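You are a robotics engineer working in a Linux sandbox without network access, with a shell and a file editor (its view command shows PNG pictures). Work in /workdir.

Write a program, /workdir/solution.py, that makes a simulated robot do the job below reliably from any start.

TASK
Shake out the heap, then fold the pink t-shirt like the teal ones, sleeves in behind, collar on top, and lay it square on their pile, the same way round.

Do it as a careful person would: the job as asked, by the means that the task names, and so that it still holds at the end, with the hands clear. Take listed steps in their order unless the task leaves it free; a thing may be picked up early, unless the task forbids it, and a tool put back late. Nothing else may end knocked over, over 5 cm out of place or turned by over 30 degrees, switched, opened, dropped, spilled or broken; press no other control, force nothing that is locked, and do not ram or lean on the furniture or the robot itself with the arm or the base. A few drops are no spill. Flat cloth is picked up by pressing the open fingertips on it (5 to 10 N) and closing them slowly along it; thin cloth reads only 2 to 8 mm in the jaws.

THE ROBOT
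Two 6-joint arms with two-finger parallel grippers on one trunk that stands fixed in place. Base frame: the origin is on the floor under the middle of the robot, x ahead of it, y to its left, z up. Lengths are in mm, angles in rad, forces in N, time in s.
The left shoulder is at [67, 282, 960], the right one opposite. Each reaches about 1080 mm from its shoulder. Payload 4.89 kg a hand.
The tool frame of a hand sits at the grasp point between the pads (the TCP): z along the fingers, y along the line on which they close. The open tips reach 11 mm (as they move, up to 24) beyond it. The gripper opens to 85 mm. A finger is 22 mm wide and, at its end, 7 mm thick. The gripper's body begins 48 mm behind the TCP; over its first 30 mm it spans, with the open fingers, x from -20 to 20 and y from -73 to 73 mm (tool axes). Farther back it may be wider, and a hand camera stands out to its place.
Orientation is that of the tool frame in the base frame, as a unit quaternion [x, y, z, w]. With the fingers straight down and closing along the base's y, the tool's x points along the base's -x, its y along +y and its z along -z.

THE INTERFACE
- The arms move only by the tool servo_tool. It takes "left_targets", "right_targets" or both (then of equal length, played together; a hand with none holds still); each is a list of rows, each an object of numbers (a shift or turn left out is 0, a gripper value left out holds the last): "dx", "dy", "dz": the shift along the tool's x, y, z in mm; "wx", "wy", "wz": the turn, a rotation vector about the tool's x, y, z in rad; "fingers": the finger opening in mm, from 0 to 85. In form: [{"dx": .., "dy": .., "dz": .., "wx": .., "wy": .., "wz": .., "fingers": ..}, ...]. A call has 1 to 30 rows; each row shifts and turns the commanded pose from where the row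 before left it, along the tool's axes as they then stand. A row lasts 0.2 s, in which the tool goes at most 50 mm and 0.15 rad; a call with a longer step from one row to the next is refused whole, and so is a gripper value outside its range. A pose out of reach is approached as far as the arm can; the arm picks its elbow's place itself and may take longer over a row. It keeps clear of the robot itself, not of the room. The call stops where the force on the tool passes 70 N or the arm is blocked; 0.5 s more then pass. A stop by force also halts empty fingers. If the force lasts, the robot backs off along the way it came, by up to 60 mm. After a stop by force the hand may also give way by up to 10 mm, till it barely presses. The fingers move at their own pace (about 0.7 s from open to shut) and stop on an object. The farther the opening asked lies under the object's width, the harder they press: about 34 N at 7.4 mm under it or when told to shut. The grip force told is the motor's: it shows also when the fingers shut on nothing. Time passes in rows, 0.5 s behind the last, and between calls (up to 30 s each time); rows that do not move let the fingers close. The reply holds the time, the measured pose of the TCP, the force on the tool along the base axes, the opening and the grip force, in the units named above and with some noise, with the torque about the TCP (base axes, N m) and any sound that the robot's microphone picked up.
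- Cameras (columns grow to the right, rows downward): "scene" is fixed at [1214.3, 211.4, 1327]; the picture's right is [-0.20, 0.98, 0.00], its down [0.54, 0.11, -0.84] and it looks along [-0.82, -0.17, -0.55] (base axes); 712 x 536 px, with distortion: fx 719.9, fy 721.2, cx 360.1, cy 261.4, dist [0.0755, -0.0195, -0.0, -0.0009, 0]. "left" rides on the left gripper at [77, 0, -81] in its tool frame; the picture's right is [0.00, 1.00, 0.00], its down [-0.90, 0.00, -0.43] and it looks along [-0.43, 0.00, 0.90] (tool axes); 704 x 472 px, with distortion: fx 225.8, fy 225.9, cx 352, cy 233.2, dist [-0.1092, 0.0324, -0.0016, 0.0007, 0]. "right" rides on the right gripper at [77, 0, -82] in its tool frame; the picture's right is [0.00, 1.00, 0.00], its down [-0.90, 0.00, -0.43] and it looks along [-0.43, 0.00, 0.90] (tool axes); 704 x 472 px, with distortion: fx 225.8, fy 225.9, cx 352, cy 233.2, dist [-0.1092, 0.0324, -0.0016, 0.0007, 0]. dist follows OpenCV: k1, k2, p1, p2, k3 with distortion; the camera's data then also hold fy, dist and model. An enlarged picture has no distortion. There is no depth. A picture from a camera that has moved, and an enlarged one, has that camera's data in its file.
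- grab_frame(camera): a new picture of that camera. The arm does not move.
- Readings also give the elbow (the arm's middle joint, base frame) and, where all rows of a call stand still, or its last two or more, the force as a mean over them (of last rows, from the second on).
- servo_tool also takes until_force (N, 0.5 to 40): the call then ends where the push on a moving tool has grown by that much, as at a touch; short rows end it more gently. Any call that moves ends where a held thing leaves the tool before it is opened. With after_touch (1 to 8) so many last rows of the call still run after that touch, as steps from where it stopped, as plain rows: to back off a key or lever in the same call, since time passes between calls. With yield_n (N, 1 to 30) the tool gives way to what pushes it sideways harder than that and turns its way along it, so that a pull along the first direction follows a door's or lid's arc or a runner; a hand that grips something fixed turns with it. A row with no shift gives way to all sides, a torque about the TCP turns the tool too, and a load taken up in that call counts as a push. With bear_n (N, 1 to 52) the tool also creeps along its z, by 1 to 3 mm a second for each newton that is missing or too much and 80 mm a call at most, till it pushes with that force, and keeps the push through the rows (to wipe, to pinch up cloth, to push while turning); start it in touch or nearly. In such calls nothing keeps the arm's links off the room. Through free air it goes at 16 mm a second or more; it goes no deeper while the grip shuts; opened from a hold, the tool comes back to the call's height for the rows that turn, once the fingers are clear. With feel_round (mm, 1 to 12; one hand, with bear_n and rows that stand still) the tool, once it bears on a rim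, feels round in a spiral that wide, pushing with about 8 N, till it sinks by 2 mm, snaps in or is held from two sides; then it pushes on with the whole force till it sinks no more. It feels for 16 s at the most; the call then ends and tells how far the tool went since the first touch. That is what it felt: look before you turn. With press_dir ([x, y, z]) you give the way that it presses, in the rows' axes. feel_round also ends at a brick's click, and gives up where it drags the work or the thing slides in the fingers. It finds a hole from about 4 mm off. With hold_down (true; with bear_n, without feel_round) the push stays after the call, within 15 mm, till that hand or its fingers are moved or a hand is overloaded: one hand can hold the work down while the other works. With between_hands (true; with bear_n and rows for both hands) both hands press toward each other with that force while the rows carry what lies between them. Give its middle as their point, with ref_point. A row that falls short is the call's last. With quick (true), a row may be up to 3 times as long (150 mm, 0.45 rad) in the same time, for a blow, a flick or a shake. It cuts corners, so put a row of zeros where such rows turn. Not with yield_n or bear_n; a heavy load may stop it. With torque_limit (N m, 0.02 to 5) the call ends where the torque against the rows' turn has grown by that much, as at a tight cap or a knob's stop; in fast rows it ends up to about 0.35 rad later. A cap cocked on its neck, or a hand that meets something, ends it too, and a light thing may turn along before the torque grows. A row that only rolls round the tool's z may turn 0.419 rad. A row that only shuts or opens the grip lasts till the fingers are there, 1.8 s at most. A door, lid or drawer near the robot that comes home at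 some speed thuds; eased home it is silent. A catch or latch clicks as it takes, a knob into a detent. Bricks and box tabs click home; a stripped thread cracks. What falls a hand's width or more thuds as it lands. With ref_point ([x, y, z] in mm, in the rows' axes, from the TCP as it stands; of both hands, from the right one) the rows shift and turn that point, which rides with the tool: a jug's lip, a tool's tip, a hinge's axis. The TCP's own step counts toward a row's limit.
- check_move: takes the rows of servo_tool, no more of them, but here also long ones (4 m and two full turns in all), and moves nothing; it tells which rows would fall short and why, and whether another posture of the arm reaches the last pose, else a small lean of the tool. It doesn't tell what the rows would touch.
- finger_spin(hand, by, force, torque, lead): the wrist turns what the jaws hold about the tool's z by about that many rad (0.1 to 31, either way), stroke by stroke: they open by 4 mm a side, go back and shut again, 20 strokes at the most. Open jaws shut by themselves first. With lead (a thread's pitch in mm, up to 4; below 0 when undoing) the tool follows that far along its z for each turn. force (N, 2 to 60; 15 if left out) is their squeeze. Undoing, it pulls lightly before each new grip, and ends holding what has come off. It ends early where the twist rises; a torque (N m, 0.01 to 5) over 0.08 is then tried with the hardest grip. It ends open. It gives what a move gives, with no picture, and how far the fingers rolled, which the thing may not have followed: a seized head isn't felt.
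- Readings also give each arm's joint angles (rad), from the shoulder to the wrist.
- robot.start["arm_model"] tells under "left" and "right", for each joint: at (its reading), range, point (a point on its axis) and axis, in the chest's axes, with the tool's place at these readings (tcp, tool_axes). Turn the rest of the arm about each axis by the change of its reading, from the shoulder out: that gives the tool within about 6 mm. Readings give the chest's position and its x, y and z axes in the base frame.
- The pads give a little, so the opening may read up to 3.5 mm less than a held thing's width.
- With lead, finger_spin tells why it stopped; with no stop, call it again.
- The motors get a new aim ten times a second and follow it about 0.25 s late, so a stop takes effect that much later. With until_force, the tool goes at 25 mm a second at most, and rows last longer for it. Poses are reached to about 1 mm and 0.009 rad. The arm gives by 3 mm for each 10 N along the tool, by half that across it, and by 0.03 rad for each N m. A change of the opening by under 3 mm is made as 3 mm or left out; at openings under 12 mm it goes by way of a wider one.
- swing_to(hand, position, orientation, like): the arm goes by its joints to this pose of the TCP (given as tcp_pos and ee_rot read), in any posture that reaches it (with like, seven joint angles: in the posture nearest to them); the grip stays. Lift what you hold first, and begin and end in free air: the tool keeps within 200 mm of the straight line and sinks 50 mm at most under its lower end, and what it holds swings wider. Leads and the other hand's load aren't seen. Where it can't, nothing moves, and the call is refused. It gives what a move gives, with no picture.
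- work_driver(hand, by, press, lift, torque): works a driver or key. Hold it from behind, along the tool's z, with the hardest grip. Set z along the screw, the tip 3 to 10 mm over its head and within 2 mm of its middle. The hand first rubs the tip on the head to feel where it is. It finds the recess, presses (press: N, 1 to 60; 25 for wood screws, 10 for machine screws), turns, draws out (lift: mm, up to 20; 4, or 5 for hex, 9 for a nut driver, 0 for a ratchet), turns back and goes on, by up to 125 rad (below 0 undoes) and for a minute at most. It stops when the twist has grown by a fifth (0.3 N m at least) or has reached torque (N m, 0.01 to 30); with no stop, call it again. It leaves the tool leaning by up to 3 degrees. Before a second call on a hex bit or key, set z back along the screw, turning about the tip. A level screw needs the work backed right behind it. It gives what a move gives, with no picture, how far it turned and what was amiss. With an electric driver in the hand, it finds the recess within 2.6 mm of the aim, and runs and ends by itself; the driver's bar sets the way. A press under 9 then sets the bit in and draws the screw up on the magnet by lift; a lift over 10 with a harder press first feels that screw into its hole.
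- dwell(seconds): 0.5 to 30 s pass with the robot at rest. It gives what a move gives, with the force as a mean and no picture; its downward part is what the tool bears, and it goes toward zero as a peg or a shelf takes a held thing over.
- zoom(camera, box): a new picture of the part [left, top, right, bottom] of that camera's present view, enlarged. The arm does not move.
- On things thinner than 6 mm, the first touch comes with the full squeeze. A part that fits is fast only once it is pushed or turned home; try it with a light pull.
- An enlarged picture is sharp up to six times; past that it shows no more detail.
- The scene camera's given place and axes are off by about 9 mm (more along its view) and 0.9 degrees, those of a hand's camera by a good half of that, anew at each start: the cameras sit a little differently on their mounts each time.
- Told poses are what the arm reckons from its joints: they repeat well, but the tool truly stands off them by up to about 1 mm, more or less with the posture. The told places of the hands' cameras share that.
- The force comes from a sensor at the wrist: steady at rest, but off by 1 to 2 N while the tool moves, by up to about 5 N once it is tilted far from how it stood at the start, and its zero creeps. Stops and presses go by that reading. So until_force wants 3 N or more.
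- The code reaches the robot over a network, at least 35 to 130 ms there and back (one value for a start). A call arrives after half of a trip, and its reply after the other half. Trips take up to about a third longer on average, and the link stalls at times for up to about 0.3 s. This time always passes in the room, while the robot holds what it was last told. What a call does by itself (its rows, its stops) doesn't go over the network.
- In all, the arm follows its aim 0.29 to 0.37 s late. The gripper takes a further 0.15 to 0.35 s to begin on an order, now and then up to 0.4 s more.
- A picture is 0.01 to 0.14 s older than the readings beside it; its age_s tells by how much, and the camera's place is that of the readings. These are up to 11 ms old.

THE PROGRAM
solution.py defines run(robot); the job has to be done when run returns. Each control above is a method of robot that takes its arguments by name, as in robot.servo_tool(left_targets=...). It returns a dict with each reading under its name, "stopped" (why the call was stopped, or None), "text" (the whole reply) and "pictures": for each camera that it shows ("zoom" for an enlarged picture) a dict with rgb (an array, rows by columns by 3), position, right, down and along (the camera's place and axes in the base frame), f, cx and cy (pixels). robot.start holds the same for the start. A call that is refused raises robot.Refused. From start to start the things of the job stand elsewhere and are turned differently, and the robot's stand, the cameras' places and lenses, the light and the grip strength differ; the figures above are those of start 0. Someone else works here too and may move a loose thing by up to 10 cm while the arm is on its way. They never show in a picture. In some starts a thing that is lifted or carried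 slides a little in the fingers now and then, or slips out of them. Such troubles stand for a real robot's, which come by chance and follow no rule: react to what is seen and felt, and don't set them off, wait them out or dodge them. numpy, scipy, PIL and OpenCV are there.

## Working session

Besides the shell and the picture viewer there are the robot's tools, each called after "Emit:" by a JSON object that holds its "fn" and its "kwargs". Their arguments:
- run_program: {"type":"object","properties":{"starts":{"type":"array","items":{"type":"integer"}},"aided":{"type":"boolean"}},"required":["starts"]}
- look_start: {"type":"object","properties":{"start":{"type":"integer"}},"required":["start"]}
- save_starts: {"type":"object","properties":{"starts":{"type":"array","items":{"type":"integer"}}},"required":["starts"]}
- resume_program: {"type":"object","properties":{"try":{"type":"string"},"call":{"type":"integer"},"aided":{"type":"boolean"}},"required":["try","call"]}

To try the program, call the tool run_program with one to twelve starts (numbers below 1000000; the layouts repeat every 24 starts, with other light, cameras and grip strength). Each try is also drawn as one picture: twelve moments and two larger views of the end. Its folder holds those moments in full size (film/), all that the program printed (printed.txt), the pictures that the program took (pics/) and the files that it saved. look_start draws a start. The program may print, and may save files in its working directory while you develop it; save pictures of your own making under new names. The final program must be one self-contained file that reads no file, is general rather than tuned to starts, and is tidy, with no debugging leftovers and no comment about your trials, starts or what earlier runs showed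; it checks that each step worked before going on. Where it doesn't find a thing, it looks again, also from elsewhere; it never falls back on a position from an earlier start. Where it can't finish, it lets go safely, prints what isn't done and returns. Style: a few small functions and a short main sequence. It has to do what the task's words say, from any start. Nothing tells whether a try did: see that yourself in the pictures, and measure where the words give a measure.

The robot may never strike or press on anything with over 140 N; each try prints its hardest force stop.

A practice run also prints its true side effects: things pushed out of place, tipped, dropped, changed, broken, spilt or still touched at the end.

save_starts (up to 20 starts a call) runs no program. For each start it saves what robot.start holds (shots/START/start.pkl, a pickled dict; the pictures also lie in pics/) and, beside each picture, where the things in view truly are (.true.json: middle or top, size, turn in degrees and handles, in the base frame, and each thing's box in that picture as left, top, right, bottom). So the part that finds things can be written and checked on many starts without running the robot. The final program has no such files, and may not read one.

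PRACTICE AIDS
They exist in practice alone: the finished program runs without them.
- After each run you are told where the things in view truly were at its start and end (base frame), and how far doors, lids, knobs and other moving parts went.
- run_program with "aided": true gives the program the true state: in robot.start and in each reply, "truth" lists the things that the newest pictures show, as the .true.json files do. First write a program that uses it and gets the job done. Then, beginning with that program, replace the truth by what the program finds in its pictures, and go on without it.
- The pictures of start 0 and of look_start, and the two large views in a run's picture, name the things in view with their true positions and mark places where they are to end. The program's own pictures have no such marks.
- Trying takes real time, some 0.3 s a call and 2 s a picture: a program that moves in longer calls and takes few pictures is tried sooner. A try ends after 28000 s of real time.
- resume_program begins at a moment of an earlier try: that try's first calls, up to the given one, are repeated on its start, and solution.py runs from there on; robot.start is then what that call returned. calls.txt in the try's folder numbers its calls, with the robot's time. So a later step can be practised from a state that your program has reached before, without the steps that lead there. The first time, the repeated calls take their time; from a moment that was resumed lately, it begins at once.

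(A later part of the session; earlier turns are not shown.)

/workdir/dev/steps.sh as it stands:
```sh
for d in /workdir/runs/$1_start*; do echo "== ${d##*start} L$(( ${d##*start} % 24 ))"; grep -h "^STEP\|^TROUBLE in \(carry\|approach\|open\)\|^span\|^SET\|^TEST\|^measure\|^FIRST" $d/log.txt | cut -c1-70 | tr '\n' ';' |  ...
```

Emit:
{"fn": "run_program", "kwargs": {"starts": [1274,1276,1277,1278,1282,1284,1285,1286,1288,1289,1290,1291]}}

```text
start 1274: the program ran to its end; ended at 213 s after 117 calls; force stops 0; side effects: none; picture: runs/033_start1274/film.png
truly, at the start (base frame, mm): pink t-shirt middle [687.0, -232.0, 773.0], its own corners (two of the hem, then the upper outer ends) [[668.0, -138.0, 746.0], [645.0, -224.0, 742.0], [612.0, -307.0, 742.0], [782.0, -198.0, 741.0]], the middle of its top edge [717.0, -323.0, 755.0], 23% lying open; folded teal t-shirt middle [697.0, 137.0, 779.0], turned 174.0 degrees; folded teal t-shirt middle [691.0, 132.0, 759.0], turned 171.0 degrees; laundry board middle [693.0, 131.0, 744.0], turned 173.0 degrees
truly, at the end (base frame, mm): pink t-shirt middle [696.0, 132.0, 802.0], its own corners (two of the hem, then the upper outer ends) [[705.0, 44.0, 800.0], [634.0, 58.0, 806.0], [695.0, 125.0, 799.0], [777.0, 117.0, 800.0]], the middle of its top edge [675.0, 39.0, 796.0], 28% lying open; folded teal t-shirt middle [697.0, 137.0, 779.0], turned 174.0 degrees; folded teal t-shirt middle [691.0, 132.0, 759.0], turned 171.0 degrees; laundry board middle [693.0, 131.0, 744.0], turned 173.0 degrees

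start 1276: the program ran to its end; ended at 198 s after 122 calls; force stops 0; side effects: none; picture: runs/033_start1276/film.png
truly, at the start (base frame, mm): pink t-shirt middle [619.0, -5.0, 773.0], its own corners (two of the hem, then the upper outer ends) [[562.0, 71.0, 746.0], [579.0, -16.0, 742.0], [586.0, -106.0, 742.0], [690.0, 68.0, 741.0]], the middle of its top edge [687.0, -73.0, 755.0], 22% lying open; folded teal t-shirt middle [647.0, 456.0, 779.0], turned -176.0 degrees; folded teal t-shirt middle [642.0, 450.0, 759.0], turned -179.0 degrees; laundry board middle [643.0, 449.0, 744.0], turned -178.0 degrees
truly, at the end (base frame, mm): pink t-shirt middle [631.0, 476.0, 802.0], its own corners (two of the hem, then the upper outer ends) [[646.0, 369.0, 800.0], [585.0, 374.0, 801.0], [576.0, 543.0, 799.0], [674.0, 491.0, 800.0]], the middle of its top edge [608.0, 392.0, 797.0], 27% lying open; folded teal t-shirt middle [647.0, 456.0, 779.0], turned -176.0 degrees; folded teal t-shirt middle [642.0, 450.0, 759.0], turned -179.0 degrees; laundry board middle [643.0, 449.0, 744.0], turned -178.0 degrees

start 1277: the program ran to its end; ended at 209 s after 126 calls; force stops 0; side effects: none; picture: runs/033_start1277/film.png
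truly, at the start (base frame, mm): pink t-shirt middle [744.0, 71.0, 773.0], its own corners (two of the hem, then the upper outer ends) [[741.0, 167.0, 746.0], [704.0, 86.0, 742.0], [657.0, 9.0, 742.0], [843.0, 89.0, 741.0]], the middle of its top edge [759.0, -24.0, 755.0], 23% lying open; folded teal t-shirt middle [701.0, 478.0, 779.0], turned -177.0 degrees; folded teal t-shirt middle [696.0, 471.0, 759.0], turned -180.0 degrees; laundry board middle [697.0, 471.0, 744.0], turned -179.0 degrees
truly, at the end (base frame, mm): pink t-shirt middle [701.0, 488.0, 802.0], its own corners (two of the hem, then the upper outer ends) [[735.0, 393.0, 799.0], [678.0, 385.0, 803.0], [656.0, 524.0, 798.0], [762.0, 496.0, 805.0]], the middle of its top edge [698.0, 399.0, 796.0], 28% lying open; folded teal t-shirt middle [702.0, 485.0, 779.0], turned -177.0 degrees; folded teal t-shirt middle [696.0, 472.0, 759.0], turned -180.0 degrees; laundry board middle [697.0, 471.0, 744.0], turned -179.0 degrees

start 1278: the program ran to its end; ended at 202 s after 127 calls; force stops 0; side effects: none; picture: runs/033_start1278/film.png
truly, at the start (base frame, mm): pink t-shirt middle [595.0, -149.0, 773.0], its own corners (two of the hem, then the upper outer ends) [[578.0, -55.0, 746.0], [554.0, -141.0, 742.0], [520.0, -225.0, 742.0], [691.0, -116.0, 741.0]], the middle of its top edge [626.0, -241.0, 755.0], 23% lying open; folded teal t-shirt middle [551.0, 271.0, 779.0], turned -178.0 degrees; folded teal t-shirt middle [546.0, 264.0, 759.0], turned 179.0 degrees; laundry board middle [547.0, 264.0, 744.0], turned -179.0 degrees
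truly, at the end (base frame, mm): pink t-shirt middle [552.0, 281.0, 802.0], its own corners (two of the hem, then the upper outer ends) [[582.0, 185.0, 800.0], [522.0, 181.0, 803.0], [519.0, 274.0, 799.0], [615.0, 317.0, 801.0]], the middle of its top edge [549.0, 191.0, 798.0], 27% lying open; folded teal t-shirt middle [551.0, 271.0, 779.0], turned -178.0 degrees; folded teal t-shirt middle [546.0, 264.0, 759.0], turned 179.0 degrees; laundry board middle [547.0, 264.0, 744.0], turned -179.0 degrees

start 1282: the program ran to its end; ended at 192 s after 119 calls; force stops 0; side effects: none; picture: runs/033_start1282/film.png
truly, at the start (base frame, mm): pink t-shirt middle [680.0, 30.0, 773.0], its own corners (two of the hem, then the upper outer ends) [[683.0, 125.0, 746.0], [641.0, 47.0, 742.0], [589.0, -27.0, 742.0], [780.0, 41.0, 741.0]], the middle of its top edge [689.0, -66.0, 755.0], 22% lying open; folded teal t-shirt middle [635.0, 398.0, 779.0], turned -177.0 degrees; folded teal t-shirt middle [630.0, 391.0, 759.0], turned 180.0 degrees; laundry board middle [631.0, 391.0, 744.0], turned -179.0 degrees
truly, at the end (base frame, mm): pink t-shirt middle [630.0, 407.0, 802.0], its own corners (two of the hem, then the upper outer ends) [[657.0, 313.0, 798.0], [601.0, 317.0, 806.0], [608.0, 430.0, 795.0], [720.0, 421.0, 796.0]], the middle of its top edge [613.0, 310.0, 800.0], 27% lying open; folded teal t-shirt middle [635.0, 398.0, 779.0], turned -177.0 degrees; folded teal t-shirt middle [630.0, 391.0, 759.0], turned 180.0 degrees; laundry board middle [631.0, 391.0, 744.0], turned -179.0 degrees

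start 1284: the program ran to its end; ended at 187 s after 115 calls; force stops 0; side effects: none; picture: runs/033_start1284/film.png
truly, at the start (base frame, mm): pink t-shirt middle [625.0, -133.0, 773.0], its own corners (two of the hem, then the upper outer ends) [[635.0, -38.0, 746.0], [587.0, -113.0, 742.0], [531.0, -183.0, 742.0], [726.0, -129.0, 741.0]], the middle of its top edge [627.0, -229.0, 755.0], 22% lying open; folded teal t-shirt middle [642.0, 265.0, 779.0], turned 175.0 degrees; folded teal t-shirt middle [636.0, 259.0, 759.0], turned 172.0 degrees; laundry board middle [637.0, 259.0, 744.0], turned 174.0 degrees
truly, at the end (base frame, mm): pink t-shirt middle [641.0, 269.0, 802.0], its own corners (two of the hem, then the upper outer ends) [[657.0, 175.0, 799.0], [602.0, 174.0, 803.0], [619.0, 294.0, 797.0], [681.0, 266.0, 799.0]], the middle of its top edge [627.0, 182.0, 801.0], 27% lying open; folded teal t-shirt middle [642.0, 265.0, 779.0], turned 175.0 degrees; folded teal t-shirt middle [636.0, 259.0, 759.0], turned 172.0 degrees; laundry board middle [637.0, 259.0, 744.0], turned 174.0 degrees

start 1285: the program ran to its end; ended at 211 s after 124 calls; force stops 0; side effects: none; picture: runs/033_start1285/film.png
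truly, at the start (base frame, mm): pink t-shirt middle [754.0, 69.0, 773.0], its own corners (two of the hem, then the upper outer ends) [[765.0, 164.0, 746.0], [717.0, 90.0, 742.0], [659.0, 20.0, 742.0], [855.0, 72.0, 741.0]], the middle of its top edge [755.0, -27.0, 755.0], 23% lying open; folded teal t-shirt middle [697.0, 472.0, 779.0], turned 172.0 degrees; folded teal t-shirt middle [690.0, 467.0, 759.0], turned 170.0 degrees; laundry board middle [692.0, 466.0, 744.0], turned 171.0 degrees
truly, at the end (base frame, mm): pink t-shirt middle [686.0, 486.0, 802.0], its own corners (two of the hem, then the upper outer ends) [[690.0, 382.0, 800.0], [638.0, 388.0, 805.0], [644.0, 531.0, 798.0], [725.0, 510.0, 803.0]], the middle of its top edge [669.0, 404.0, 796.0], 27% lying open; folded teal t-shirt middle [697.0, 472.0, 779.0], turned 172.0 degrees; folded teal t-shirt middle [690.0, 467.0, 759.0], turned 170.0 degrees; laundry board middle [692.0, 466.0, 744.0], turned 171.0 degrees

start 1286: the program ran to its end; ended at 218 s after 129 calls; force stops 0; side effects: none; picture: runs/033_start1286/film.png
truly, at the start (base frame, mm): pink t-shirt middle [663.0, 39.0, 773.0], its own corners (two of the hem, then the upper outer ends) [[622.0, 126.0, 746.0], [621.0, 37.0, 742.0], [609.0, -52.0, 742.0], [747.0, 95.0, 741.0]], the middle of its top edge [715.0, -42.0, 755.0], 23% lying open; folded teal t-shirt middle [684.0, 434.0, 779.0], turned -179.0 degrees; folded teal t-shirt middle [679.0, 428.0, 759.0], turned 178.0 degrees; laundry board middle [680.0, 428.0, 744.0], turned 180.0 degrees
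truly, at the end (base frame, mm): pink t-shirt middle [685.0, 443.0, 802.0], its own corners (two of the hem, then the upper outer ends) [[711.0, 333.0, 792.0], [658.0, 333.0, 796.0], [692.0, 476.0, 795.0], [744.0, 485.0, 799.0]], the middle of its top edge [694.0, 358.0, 797.0], 29% lying open; folded teal t-shirt middle [684.0, 445.0, 779.0], turned -179.0 degrees; folded teal t-shirt middle [679.0, 428.0, 759.0], turned 178.0 degrees; laundry board middle [680.0, 428.0, 744.0], turned 180.0 degrees

start 1288: the program ran to its end; ended at 172 s after 110 calls; force stops 0; side effects: none; picture: runs/033_start1288/film.png
truly, at the start (base frame, mm): pink t-shirt middle [615.0, -207.0, 773.0], its own corners (two of the hem, then the upper outer ends) [[626.0, -112.0, 746.0], [578.0, -187.0, 742.0], [520.0, -256.0, 742.0], [716.0, -203.0, 741.0]], the middle of its top edge [616.0, -303.0, 755.0], 23% lying open; folded teal t-shirt middle [557.0, 240.0, 779.0], turned 170.0 degrees; folded teal t-shirt middle [551.0, 235.0, 759.0], turned 167.0 degrees; laundry board middle [552.0, 234.0, 744.0], turned 169.0 degrees
truly, at the end (base frame, mm): pink t-shirt middle [559.0, 249.0, 802.0], its own corners (two of the hem, then the upper outer ends) [[572.0, 159.0, 799.0], [509.0, 165.0, 801.0], [510.0, 263.0, 798.0], [594.0, 238.0, 798.0]], the middle of its top edge [540.0, 162.0, 801.0], 27% lying open; folded teal t-shirt middle [557.0, 240.0, 779.0], turned 170.0 degrees; folded teal t-shirt middle [551.0, 235.0, 759.0], turned 167.0 degrees; laundry board middle [552.0, 234.0, 744.0], turned 169.0 degrees

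start 1289: the program ran to its end; ended at 184 s after 110 calls; force stops 0; side effects: none; picture: runs/033_start1289/film.png
truly, at the start (base frame, mm): pink t-shirt middle [473.0, -171.0, 773.0], its own corners (two of the hem, then the upper outer ends) [[526.0, -91.0, 746.0], [449.0, -136.0, 742.0], [367.0, -173.0, 742.0], [565.0, -213.0, 741.0]], the middle of its top edge [431.0, -258.0, 755.0], 23% lying open; folded teal t-shirt middle [736.0, 169.0, 779.0], turned 148.0 degrees; folded teal t-shirt middle [728.0, 166.0, 759.0], turned 145.0 degrees; laundry board middle [729.0, 165.0, 744.0], turned 147.0 degrees
truly, at the end (base frame, mm): pink t-shirt middle [730.0, 186.0, 802.0], its own corners (two of the hem, then the upper outer ends) [[682.0, 98.0, 799.0], [637.0, 125.0, 806.0], [693.0, 238.0, 799.0], [768.0, 184.0, 809.0]], the middle of its top edge [666.0, 131.0, 800.0], 29% lying open; folded teal t-shirt middle [736.0, 169.0, 779.0], turned 148.0 degrees; folded teal t-shirt middle [728.0, 166.0, 759.0], turned 145.0 degrees; laundry board middle [729.0, 165.0, 744.0], turned 147.0 degrees

start 1290: the program ran to its end; ended at 223 s after 129 calls; force stops 0; side effects: none; picture: runs/033_start1290/film.png
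truly, at the start (base frame, mm): pink t-shirt middle [843.0, 124.0, 773.0], its own corners (two of the hem, then the upper outer ends) [[809.0, 214.0, 746.0], [801.0, 125.0, 742.0], [782.0, 37.0, 742.0], [931.0, 174.0, 741.0]], the middle of its top edge [888.0, 40.0, 755.0], 22% lying open; folded teal t-shirt middle [809.0, 571.0, 779.0], turned 177.0 degrees; folded teal t-shirt middle [803.0, 565.0, 759.0], turned 174.0 degrees; laundry board middle [804.0, 565.0, 744.0], turned 176.0 degrees
truly, at the end (base frame, mm): pink t-shirt middle [813.0, 591.0, 802.0], its own corners (two of the hem, then the upper outer ends) [[846.0, 506.0, 798.0], [782.0, 495.0, 802.0], [777.0, 594.0, 797.0], [820.0, 629.0, 796.0]], the middle of its top edge [811.0, 503.0, 797.0], 28% lying open; folded teal t-shirt middle [810.0, 583.0, 779.0], turned 177.0 degrees; folded teal t-shirt middle [803.0, 565.0, 759.0], turned 174.0 degrees; laundry board middle [804.0, 565.0, 744.0], turned 176.0 degrees

start 1291: the program ran to its end; ended at 625 s after 375 calls; force stops 0; side effects: none; picture: runs/033_start1291/film.png
truly, at the start (base frame, mm): pink t-shirt middle [587.0, 67.0, 773.0], its own corners (two of the hem, then the upper outer ends) [[561.0, 159.0, 746.0], [545.0, 71.0, 742.0], [518.0, -14.0, 742.0], [679.0, 109.0, 741.0]], the middle of its top edge [624.0, -21.0, 755.0], 23% lying open; folded teal t-shirt middle [607.0, 459.0, 779.0], turned 174.0 degrees; folded teal t-shirt middle [601.0, 454.0, 759.0], turned 171.0 degrees; laundry board middle [602.0, 453.0, 744.0], turned 172.0 degrees
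truly, at the end (base frame, mm): pink t-shirt middle [612.0, 474.0, 802.0], its own corners (two of the hem, then the upper outer ends) [[655.0, 357.0, 808.0], [564.0, 368.0, 803.0], [614.0, 471.0, 794.0], [702.0, 507.0, 790.0]], the middle of its top edge [596.0, 400.0, 798.0], 29% lying open; folded teal t-shirt middle [608.0, 468.0, 779.0], turned 174.0 degrees; folded teal t-shirt middle [601.0, 454.0, 759.0], turned 171.0 degrees; laundry board middle [602.0, 453.0, 744.0], turned 172.0 degrees
```

```bash
cd /workdir; cp -r src src_033; python dev/score.py 033; sh dev/steps.sh 033; cat runs/033_*/printed.txt; python dev/looks.py 33 -t smooth,placed -c 6 -H 150 -r 1.0; cp /tmp/m.png /tmp/m1.png; python dev/looks.py 33 11 -t start,laid,flat,strip,half,tuck,again -r 2.6 -H 290 -c 8
```

```text
1274 L2  | again 184x175 fill 0.93 out  3 print 106 | placed 201x190 fill 0.88 out 11 print 124 turn -4.5 edges collar  19 fold -10 far   4 near  10 
1276 L4  | again 196x175 fill 0.94 out  5 print 126 | placed 195x172 fill 0.96 out  2 print 124 turn -11.1 edges collar   2 fold  14 far  -9 near  23 
1277 L5  | again 194x181 fill 0.93 out 10 print 128 | placed 194x188 fill 0.93 out  4 print 128 turn  3.5 edges collar  -0 fold  -2 far  11 near  -0 
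1278 L6  | again 192x178 fill 0.95 out  3 print 123 | placed 190x181 fill 0.95 out  2 print 125 turn  1.1 edges collar  -5 fold  -3 far   2 near  -0 
1282 L10 | again 186x192 fill 0.94 out  3 print 123 | placed 199x191 fill 0.90 out  9 print 123 turn -4.1 edges collar   2 fold   1 far   6 near  12 
1284 L12 | again 188x177 fill 0.93 out  4 print 120 | placed 192x183 fill 0.93 out  5 print 126 turn  0.5 edges collar  -1 fold  -6 far   4 near   0 
1285 L13 | again 187x176 fill 0.91 out  6 print 122 | placed 197x172 fill 0.95 out  2 print 127 turn -1.4 edges collar  -1 fold  -1 far -15 near   8 
1286 L14 | again 193x184 fill 0.89 out 16 print 129 | placed 199x191 fill 0.91 out  4 print 123 turn -0.2 edges collar   4 fold  -4 far   9 near   2 
1288 L16 | again 181x173 fill 0.93 out  7 print 115 | placed 189x184 fill 0.91 out  7 print 127 turn  1.0 edges collar  -6 fold  -4 far   3 near   2 
1289 L17 | again 202x190 fill 0.88 out  8 print 126 | placed 205x188 fill 0.93 out  3 print 127 turn -5.1 edges collar   2 fold   6 far  -3 near  21 
1290 L18 | again 201x200 fill 0.87 out 13 print 124 | placed 194x200 fill 0.94 out  4 print 126 turn  3.2 edges collar -11 fold  12 far  18 near   2 
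1291 L19 | again 197x184 fill 0.90 out  5 print 107 | placed 205x197 fill 0.91 out  5 print 115 turn  2.8 edges collar   6 fold   3 far  19 near  -3 
== 1274 L2
SH;span 434;[ 689 -343] 76.0 L 276 W 293 all 465 ;spread;span 274;[ 785 -401] 92.0 L 391 W 288 all 386 flat;fold_sides;[ 813 -400] 91.0 L 389 W 229 all 261 ;[ 784 -401] 93.5 L 389 W 168 all 173 ;fold_in_half;tuck_in;lay_on_pile;
== 1276 L4
SH;span 414;[624   0] 71.0 L 271 W 294 all 463 ;spread;span 278;[ 715 -138] 93.0 L 390 W 287 all 348 flat;fold_sides;[ 743 -137] 91.5 L 390 W 226 all 258 ;[ 715 -140] 92.0 L 392 W 169 all 172 ;fold_in_half;tuck_in;lay_on_pile;
== 1277 L5
SH;span 427;[671  25] 69.5 L 278 W 293 all 461 ;spread;span 279;[ 767 -100] 92.5 L 386 W 291 all 369 flat;fold_sides;[ 799 -103] 92.0 L 390 W 225 all 263 ;[ 768 -105] 91.5 L 386 W 168 all 173 ;fold_in_half;tuck_in;lay_on_pile;
== 1278 L6
SH;span 431;[ 566 -253] 72.5 L 276 W 298 all 468 ;spread;span 287;[ 613 -294] 90.0 L 393 W 288 all 393 flat;fold_sides;[ 645 -294] 90.0 L 393 W 225 all 266 ;TROUBLE in approach : the shirt was moved;[ 645 -294] 90.0 L 394 W 224 all 266 ;[ 613 -297] 90.0 L 394 W 162 all 168 ;fold_in_half;tuck_in;lay_on_pile;TROUBLE in approach : the shirt was moved;lay_on_pile;
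== 1282 L10
SH;span 424;[619 -32] 69.5 L 279 W 296 all 463 ;spread;span 287;[ 714 -156] 90.5 L 396 W 291 all 406 flat;fold_sides;[ 743 -157] 89.0 L 396 W 228 all 261 ;[ 714 -157] 89.5 L 396 W 171 all 174 ;fold_in_half;tuck_in;lay_on_pile;
== 1284 L12
SH;span 421;[ 657 -260] 79.5 L 275 W 290 all 453 ;spread;span 270;[ 739 -278] 95.5 L 381 W 282 all 392 flat;fold_sides;[ 766 -276] 94.0 L 380 W 222 all 268 ;[ 738 -282] 94.5 L 380 W 163 all 167 ;fold_in_half;tuck_in;lay_on_pile;
== 1285 L13
SH;span 416;[667  11] 69.5 L 279 W 294 all 457 ;spread;span 276;[767 -98] 93.5 L 387 W 287 all 360 flat;fold_sides;[799 -95] 93.0 L 387 W 219 all 263 ;[ 769 -100] 94.0 L 388 W 160 all 166 ;fold_in_half;tuck_in;lay_on_pile;
== 1286 L14
SH;span 417;[676 -41] 70.0 L 289 W 297 all 464 ;spread;span 285;[ 764 -107] 89.0 L 383 W 292 all 427 flat;fold_sides;[ 796 -108] 89.0 L 383 W 229 all 280 ;[ 766 -115] 89.0 L 387 W 171 all 173 ;fold_in_half;tuck_in;lay_on_pile;
== 1288 L16
SH;span 417;[ 540 -281] 73.0 L 272 W 285 all 429 ;spread;span 275;[ 556 -325] 79.5 L 381 W 281 all 400 flat;fold_sides;[ 584 -330] 78.5 L 379 W 220 all 261 ;[ 556 -328] 79.0 L 380 W 163 all 166 ;fold_in_half;tuck_in;lay_on_pile;
== 1289 L17
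SH;span 427;[ 473 -300] 42.0 L 291 W 295 all 461 ;spread;span 277;[ 467 -339] 46.5 L 396 W 290 all 427 flat;fold_sides;[ 487 -358] 45.0 L 397 W 232 all 268 ;[ 460 -332] 43.5 L 391 W 164 all 178 ;fold_in_half;tuck_in;lay_on_pile;
== 1290 L18
SH;span 434;[946 123] 163.0 L 288 W 301 all 466 ;spread;span 303;[988  87] 135.5 L 397 W 296 all 431 flat;fold_sides;[1008  109] 135.5 L 396 W 237 all 310 ;[987  86] 135.5 L 397 W 178 all 299 ;[989  87] 136.0 L 396 W 179 all 190 ;fold_in_half;tuck_in;lay_on_pile;
== 1291 L19
SH;span 419;[633 -86] 86.0 L 284 W 299 all 461 ;spread;SET DOWN left [643  91] clear 206;a hand lost the cloth;SH;span 313;SH;span 375;SH;span 390;SH;span 418;SH;span 417;SH;span 313;SH;span 300;SH;span 444;TROUBLE in open_out : the shirt is not shaken out flat;SH;span 369;SH;span 285;SH;SH;span 318;[818  66] 199.0 L 346 W 276 all 356 ;spread;FIRST [666 -42] rel 10;SET DOWN left [643  91] clear 206;a hand lost the cloth;SH;span 295;SH;span 427;[ 636 -112] 88.0 L 293 W 301 all 462 ;spread;span 300;[ 664 -110] 89.0 L 382 W 297 all 411 flat;fold_sides;[ 692 -114] 87.5 L 387 W 234 all 268 ;[ 664 -113] 87.5 L 388 W 179 all 182 ;fold_in_half;tuck_in;lay_on_pile;
```

View /tmp/m1.png

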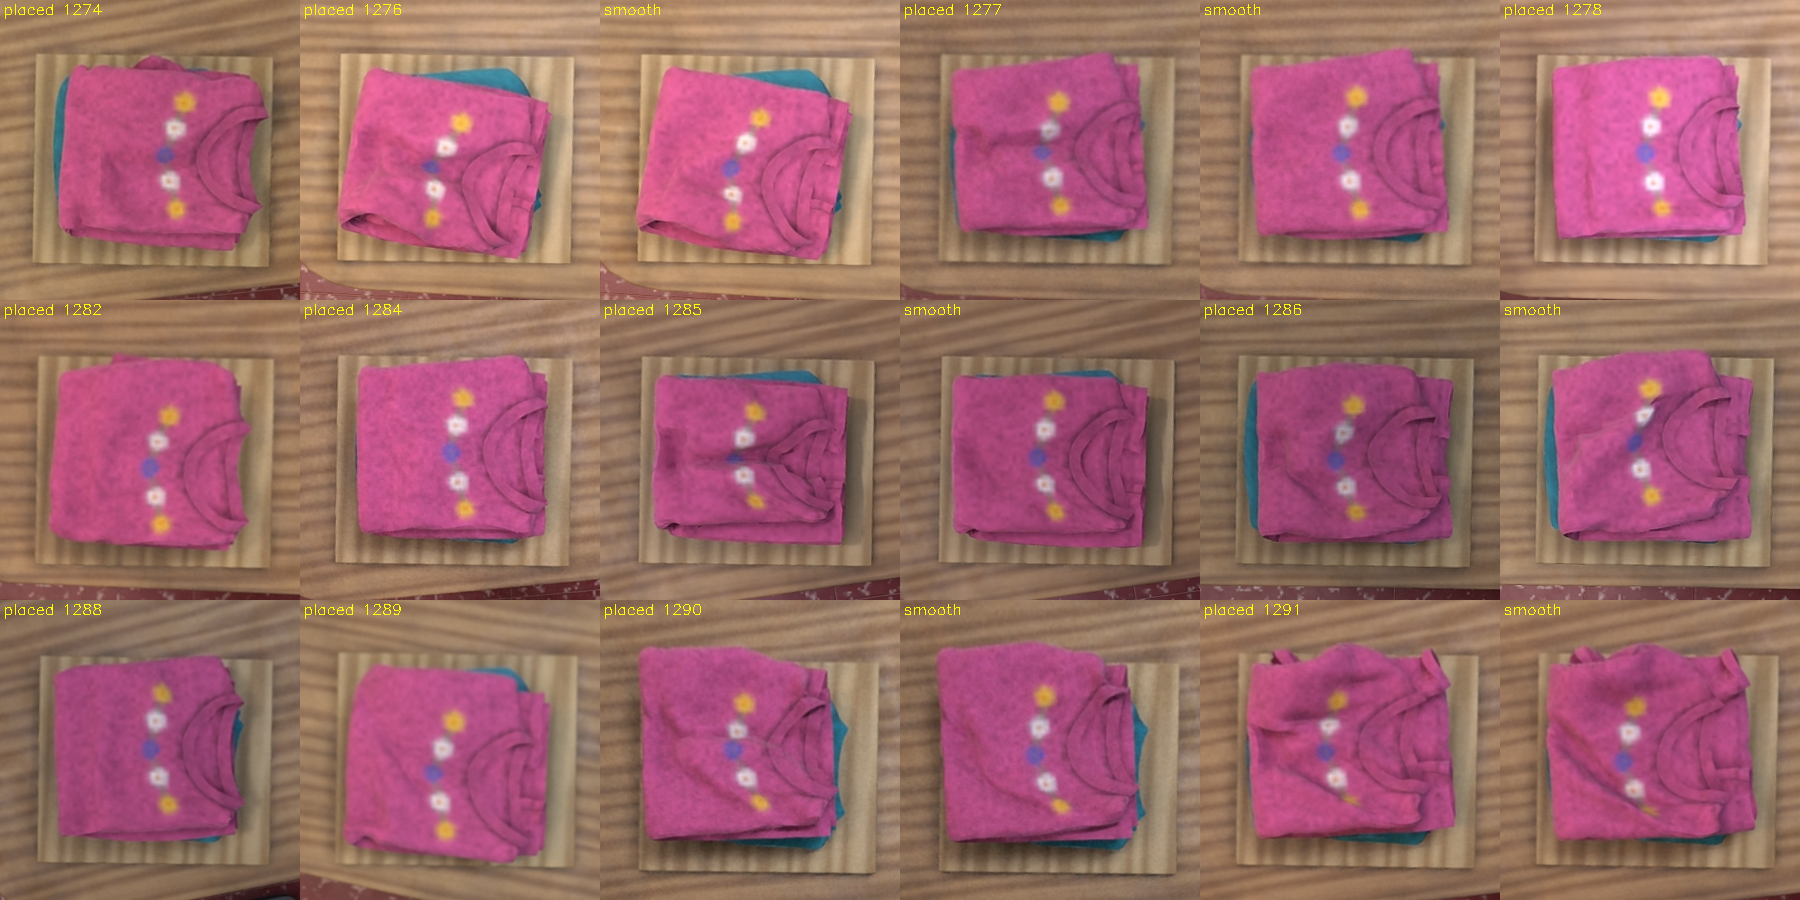

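View /tmp/m.png

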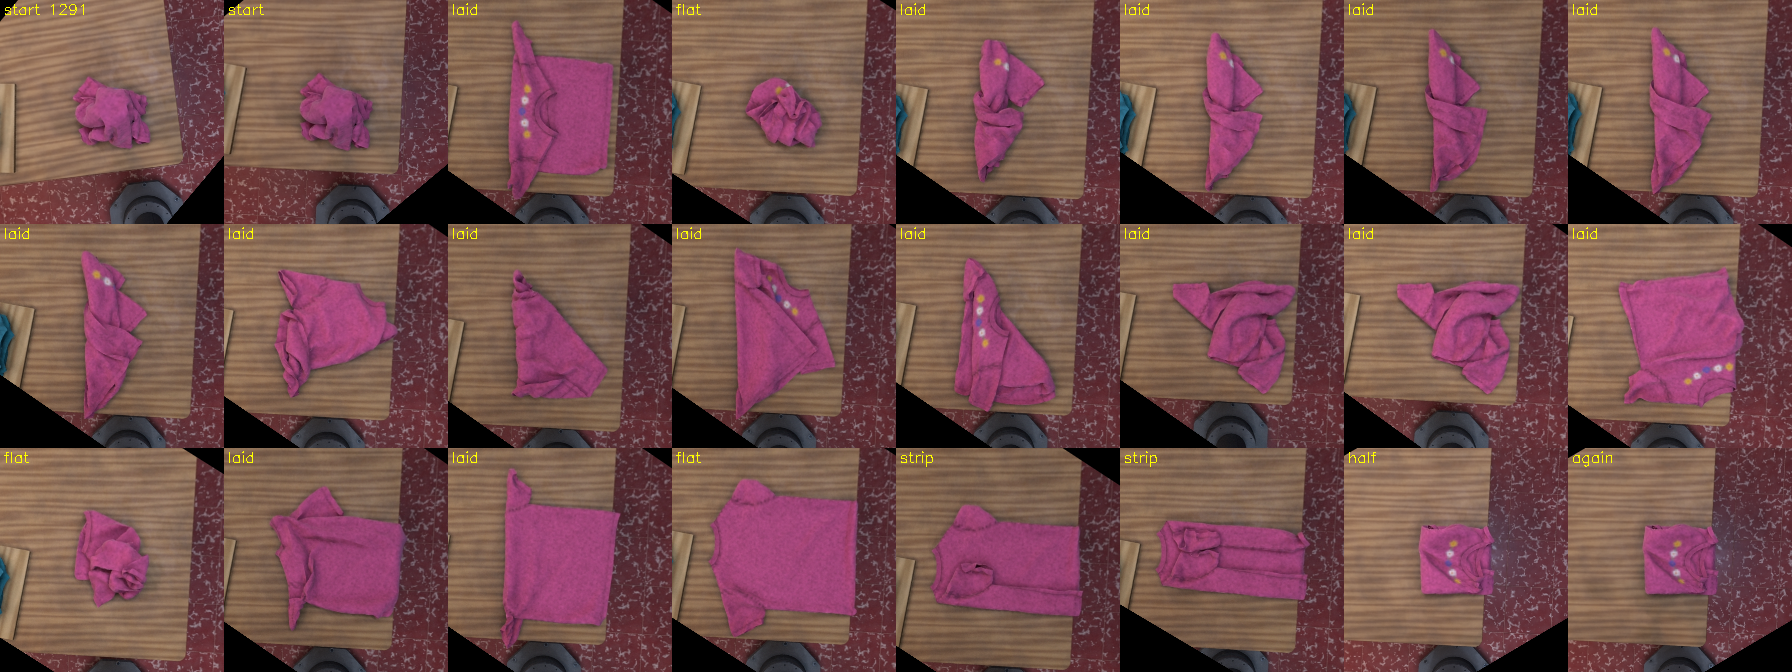

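```bash
cd /workdir; awk '/^STEP spread/{n++} n>=1{print}' runs/033_start1291/log.txt | grep -v "glance\|undist\|grab" | head -12 | cut -c1-260; echo ...; awk '/^STEP spread/{n++} n==2{print}' runs/033_start1291/log.txt | grep -v "glance\|undist\|grab" | head -13 | cut -c1-260
python - <<'EOF'
import glob,re,numpy as np
out={}
for f in sorted(glob.glob('/workdir/runs/02[569]_start*/log.txt')+glob.glob('/workdir/runs/03[0-3]_start*/log.txt')):
    L=open(f).read().split('\n'); k=f.split('/')[-2]; step=None; prev=None
    for i,l in enumerate(L):
        if l.startswith('STEP'): step=l[5:]
        m=re.match(r'\d+ t \S+ \S+ rows (\d+) (.*)',l)
        if not m: continue
        w=[float(x) for x in re.findall(r' w(-?\d+\.\d)',l)]
        if prev and prev[0]==1 and len(prev[1])==2 and max(prev[1])<15 and int(m[1])>3 and len(w)==2 and step in('spread','fold_in_half','shake_out'):
            out.setdefault(step,[]).append((min(prev[1]),min(w),k,'left the tool' in l))
        prev=(int(m[1]),w)
for s,v in out.items():
    v=sorted(v); print(s,len(v),np.percentile([a[0] for a in v],[5,25,50,75,95]))
    print('  lowest',[(a,b) for a,b,k,x in v[:14]])
    print('  lost',[(a,b,k) for a,b,k,x in v if x or b<.35])
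EOF
```

```text
STEP spread
MOVE cost 0.9 [('r', [524, -62], [538, -113], 'lean0.0', 'twist0.00'), ('l', [766, -66], [793, -100], 'lean0.0', 'twist0.00')]
44 t 68.5 dt2 rows 3 l:[767.1, -84.0, 894.0] F[0.3, -0.3, -0.1] w34.0 g0.1 r:[523.4, -81.0, 893.3] F[1.0, -0.6, 0.1] w34.3 g0.0 
46 t 70.4 dt7 rows 4 l:[768.3, -84.4, 780.5] F[-0.3, -0.4, 0.4] w34.0 g0.1 r:[523.4, -80.7, 781.0] F[-0.5, -0.9, 1.5] w34.3 g0.1 
47 t 71.8 dt14 rows 2 l:[766.6, -83.3, 764.8] F[0.6, -0.7, 4.7] w34.3 g0.8 r:[524.4, -79.5, 765.0] F[-2.1, -0.6, 10.4] w34.6 g1.3 
48 t 72.7 dt11 rows 1 l:[766.8, -83.5, 764.7] F[-0.8, -0.3, 6.6] w34.3 g0.9 r:[524.5, -78.6, 765.0] F[-1.5, -0.1, 10.4] w35.3 g1.7 
49 t 74.1 dt19 rows 3 l:[766.9, -68.0, 765.7] F[-0.1, -2.4, 7.3] w1.7 g35.8 r:[525.4, -63.3, 766.2] F[0.7, -2.9, 10.1] w1.3 g35.9 
50 t 75.1 dt15 rows 1 l:[766.9, -68.0, 765.7] F[-0.1, -2.5, 7.4] w1.7 g35.9 r:[525.3, -63.3, 766.2] F[0.5, -2.6, 10.0] w1.3 g36.2 
51 t 78.1 dt35 rows 14 l:[768.8, 187.4, 1122.1] F[-0.6, 0.0, -0.8] w1.7 g35.6 r:[519.7, 175.2, 1120.2] F[0.2, -0.7, 0.7] w0.0 g28.3 stopped in row 12 (right hand): the held thing left the tool; the commanded pose is now the measured one
52 t 79.9 dt14 rows 5 l:[635.1, 96.2, 1141.1] F[-0.7, 0.6, -0.6] w1.7 g35.7 r:[470.1, -292.9, 1083.1] F[-0.2, -0.8, 0.3] w0.0 g28.5 
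53 t 82.3 dt29 rows 8 l:[634.5, 96.3, 822.1] F[-0.4, 0.4, 0.1] w1.7 g35.5 
54 t 83.2 dt20 rows 1 l:[634.5, 97.2, 793.3] F[-0.6, -0.1, 3.0] w1.7 g36.1 
...
STEP spread
FIRST [666 -42] rel 10
MOVE cost 1.7 [('r', [830, -63], [538, -32], 'lean0.0', 'twist0.00'), ('l', [782, 181], [793, -19], 'lean0.0', 'twist0.00')]
238 t 408.1 dt7 rows 6 l:[798.3, 186.1, 892.9] F[-0.6, -0.4, -0.1] w34.0 g0.0 r:[846.7, -58.8, 893.0] F[0.2, 0.3, 0.4] w33.7 g0.0 
240 t 410.1 dt9 rows 4 l:[798.0, 185.3, 779.9] F[-0.2, 0.0, 0.1] w34.0 g0.0 r:[846.7, -60.0, 780.6] F[-0.1, -0.9, 1.0] w33.7 g0.0 
241 t 411.3 dt7 rows 2 l:[799.7, 184.4, 764.6] F[-1.3, 0.4, 7.3] w34.3 g1.1 r:[847.7, -59.5, 765.0] F[-0.3, -0.5, 6.7] w33.7 g0.4 
242 t 412.6 dt21 rows 3 l:[784.6, 181.5, 766.0] F[1.8, 0.3, 6.9] w1.7 g35.7 r:[831.8, -62.0, 765.9] F[1.7, -0.6, 5.6] w0.0 g28.5 
243 t 413.6 dt9 rows 1 l:[784.6, 181.5, 766.0] F[1.8, 0.4, 7.0] w1.7 g36.1 r:[831.8, -62.0, 765.9] F[1.8, -0.9, 5.3] w0.0 g29.3 
244 t 414.8 dt6 rows 2 r:[841.4, -60.8, 795.9] F[-0.4, -0.3, 0.1] w34.0 g0.0 
245 t 415.9 dt7 rows 2 r:[841.0, -60.7, 780.4] F[0.1, -0.6, 0.8] w34.0 g0.0 
246 t 417.1 dt9 rows 2 r:[842.1, -61.0, 765.0] F[-1.7, -0.8, 9.0] w34.3 g1.7 
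247 t 418.5 dt10 rows 3 r:[826.7, -63.8, 766.2] F[2.1, 0.0, 8.2] w1.7 g35.8 
248 t 419.4 dt14 rows 1 r:[826.6, -63.8, 766.2] F[1.8, -0.5, 8.4] w1.7 g35.5 
shake_out 263 [2.8  3.6  4.   4.75 6.5 ]
  lowest [(0.0, 0.0), (0.0, 0.0), (0.8, 0.8), (1.5, 1.5), (2.0, 2.0), (2.3, 2.6), (2.4, 1.9), (2.6, 2.6), (2.6, 2.6), (2.6, 2.6), (2.7, 2.4), (2.7, 2.7), (2.7, 2.7), (2.8, 2.0)]
  lost [(0.0, 0.0, '030_start1205'), (0.0, 0.0, '032_start1262'), (4.0, 0.3, '029_start1178'), (4.8, 0.0, '030_start1189'), (4.8, 3.5, '030_start1205'), (5.2, 0.0, '032_start1253'), (7.2, 0.8, '032_start1250'), (8.0, 0.0, '032_start1250')]
spread 135 [1.5 1.6 1.7 2.1 2.8]
  lowest [(0.9, 0.9), (1.1, 1.1), (1.3, 0.0), (1.4, 1.4), (1.5, 1.5), (1.5, 1.5), (1.5, 1.5), (1.5, 1.5), (1.5, 1.5), (1.5, 1.5), (1.5, 1.5), (1.5, 1.5), (1.5, 1.5), (1.5, 1.5)]
  lost [(1.3, 0.0, '033_start1291')]
fold_in_half 62 [1.5   1.75  2.1   2.4   3.195]
  lowest [(0.4, 0.0), (0.8, 0.4), (1.4, 0.7), (1.5, 0.0), (1.5, 1.1), (1.5, 1.2), (1.5, 1.5), (1.5, 1.5), (1.6, 0.0), (1.6, 1.2), (1.6, 1.3), (1.6, 1.6), (1.6, 1.6), (1.6, 1.6)]
  lost [(0.4, 0.0, '032_start1260'), (1.5, 0.0, '030_start1188'), (1.6, 0.0, '026_start1159'), (2.3, 0.0, '025_start1172'), (3.5, 0.0, '026_start1166')]
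```

```bash
cd /workdir; python - <<'EOF'
import glob,re,numpy as np
out={}
for f in sorted(glob.glob('/workdir/runs/02[569]_start*/log.txt')+glob.glob('/workdir/runs/03[0-3]_start*/log.txt')):
    L=open(f).read().split('\n'); k=f.split('/')[-2]; step=None; prev=None
    for i,l in enumerate(L):
        if l.startswith('STEP'): step=l[5:]
        m=re.match(r'\d+ t \S+ \S+ rows (\d+) (.*)',l)
        if not m: continue
        w=[float(x) for x in re.findall(r' w(-?\d+\.\d)',l)]
        if prev and prev[0]==3 and int(m[1])==1 and max(w)<20 and max(prev[1])<20 and step:
            out.setdefault(step,[]).extend((x,k[4:]) for x in w)
        prev=(int(m[1]),w)
for s,v in out.items():
    a=np.array([x for x,k in v]); print(s,len(a),'empty',(a<.35).sum(),'thin',sorted((x,k[5:]) for x,k in v if .35<=x<1.4),'median',np.median(a))
EOF
```

```text
shake_out 526 empty 0 thin [] median 4.4
spread 303 empty 8 thin [(0.4, '1194'), (0.8, '1194'), (0.9, '1290'), (1.1, '1264'), (1.1, '1266'), (1.1, '1266'), (1.1, '1266'), (1.3, '1291')] median 2.0
fold_sides 297 empty 5 thin [(0.7, '1208'), (1.2, '1260')] median 2.4
fold_in_half 177 empty 22 thin [(0.4, '1260'), (0.8, '1164'), (1.1, '1186')] median 2.3
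lay_on_pile 108 empty 0 thin [(1.1, '1202'), (1.2, '1188')] median 4.95
```

```bash
cd /workdir; ls; ls src; wc -l src/*; grep -n "HOLDING" src/*.py
```

```text
__pycache__
dev
pics
runs
shots
solution.py
src
src_014
src_015
src_016
src_017
src_019
src_024
src_025
src_029
src_030
src_031
src_032
src_033
start0
a_core.py
b_plan.py
c_see.py
d_job.py
e_steps.py
z_dbg.py
  220 src/a_core.py
  106 src/b_plan.py
  115 src/c_see.py
  379 src/d_job.py
  465 src/e_steps.py
   70 src/z_dbg.py
 1355 total
src/a_core.py:25:HOLDING = 0.35                              # least opening with cloth in the jaws
src/a_core.py:178:        return self.reading[hand + "_gripper_width"] >= HOLDING
src/d_job.py:204:                   if self.rim is not None and 0 < self.rig.reading[hand + "_gripper_width"] - HOLDING < 15}
```

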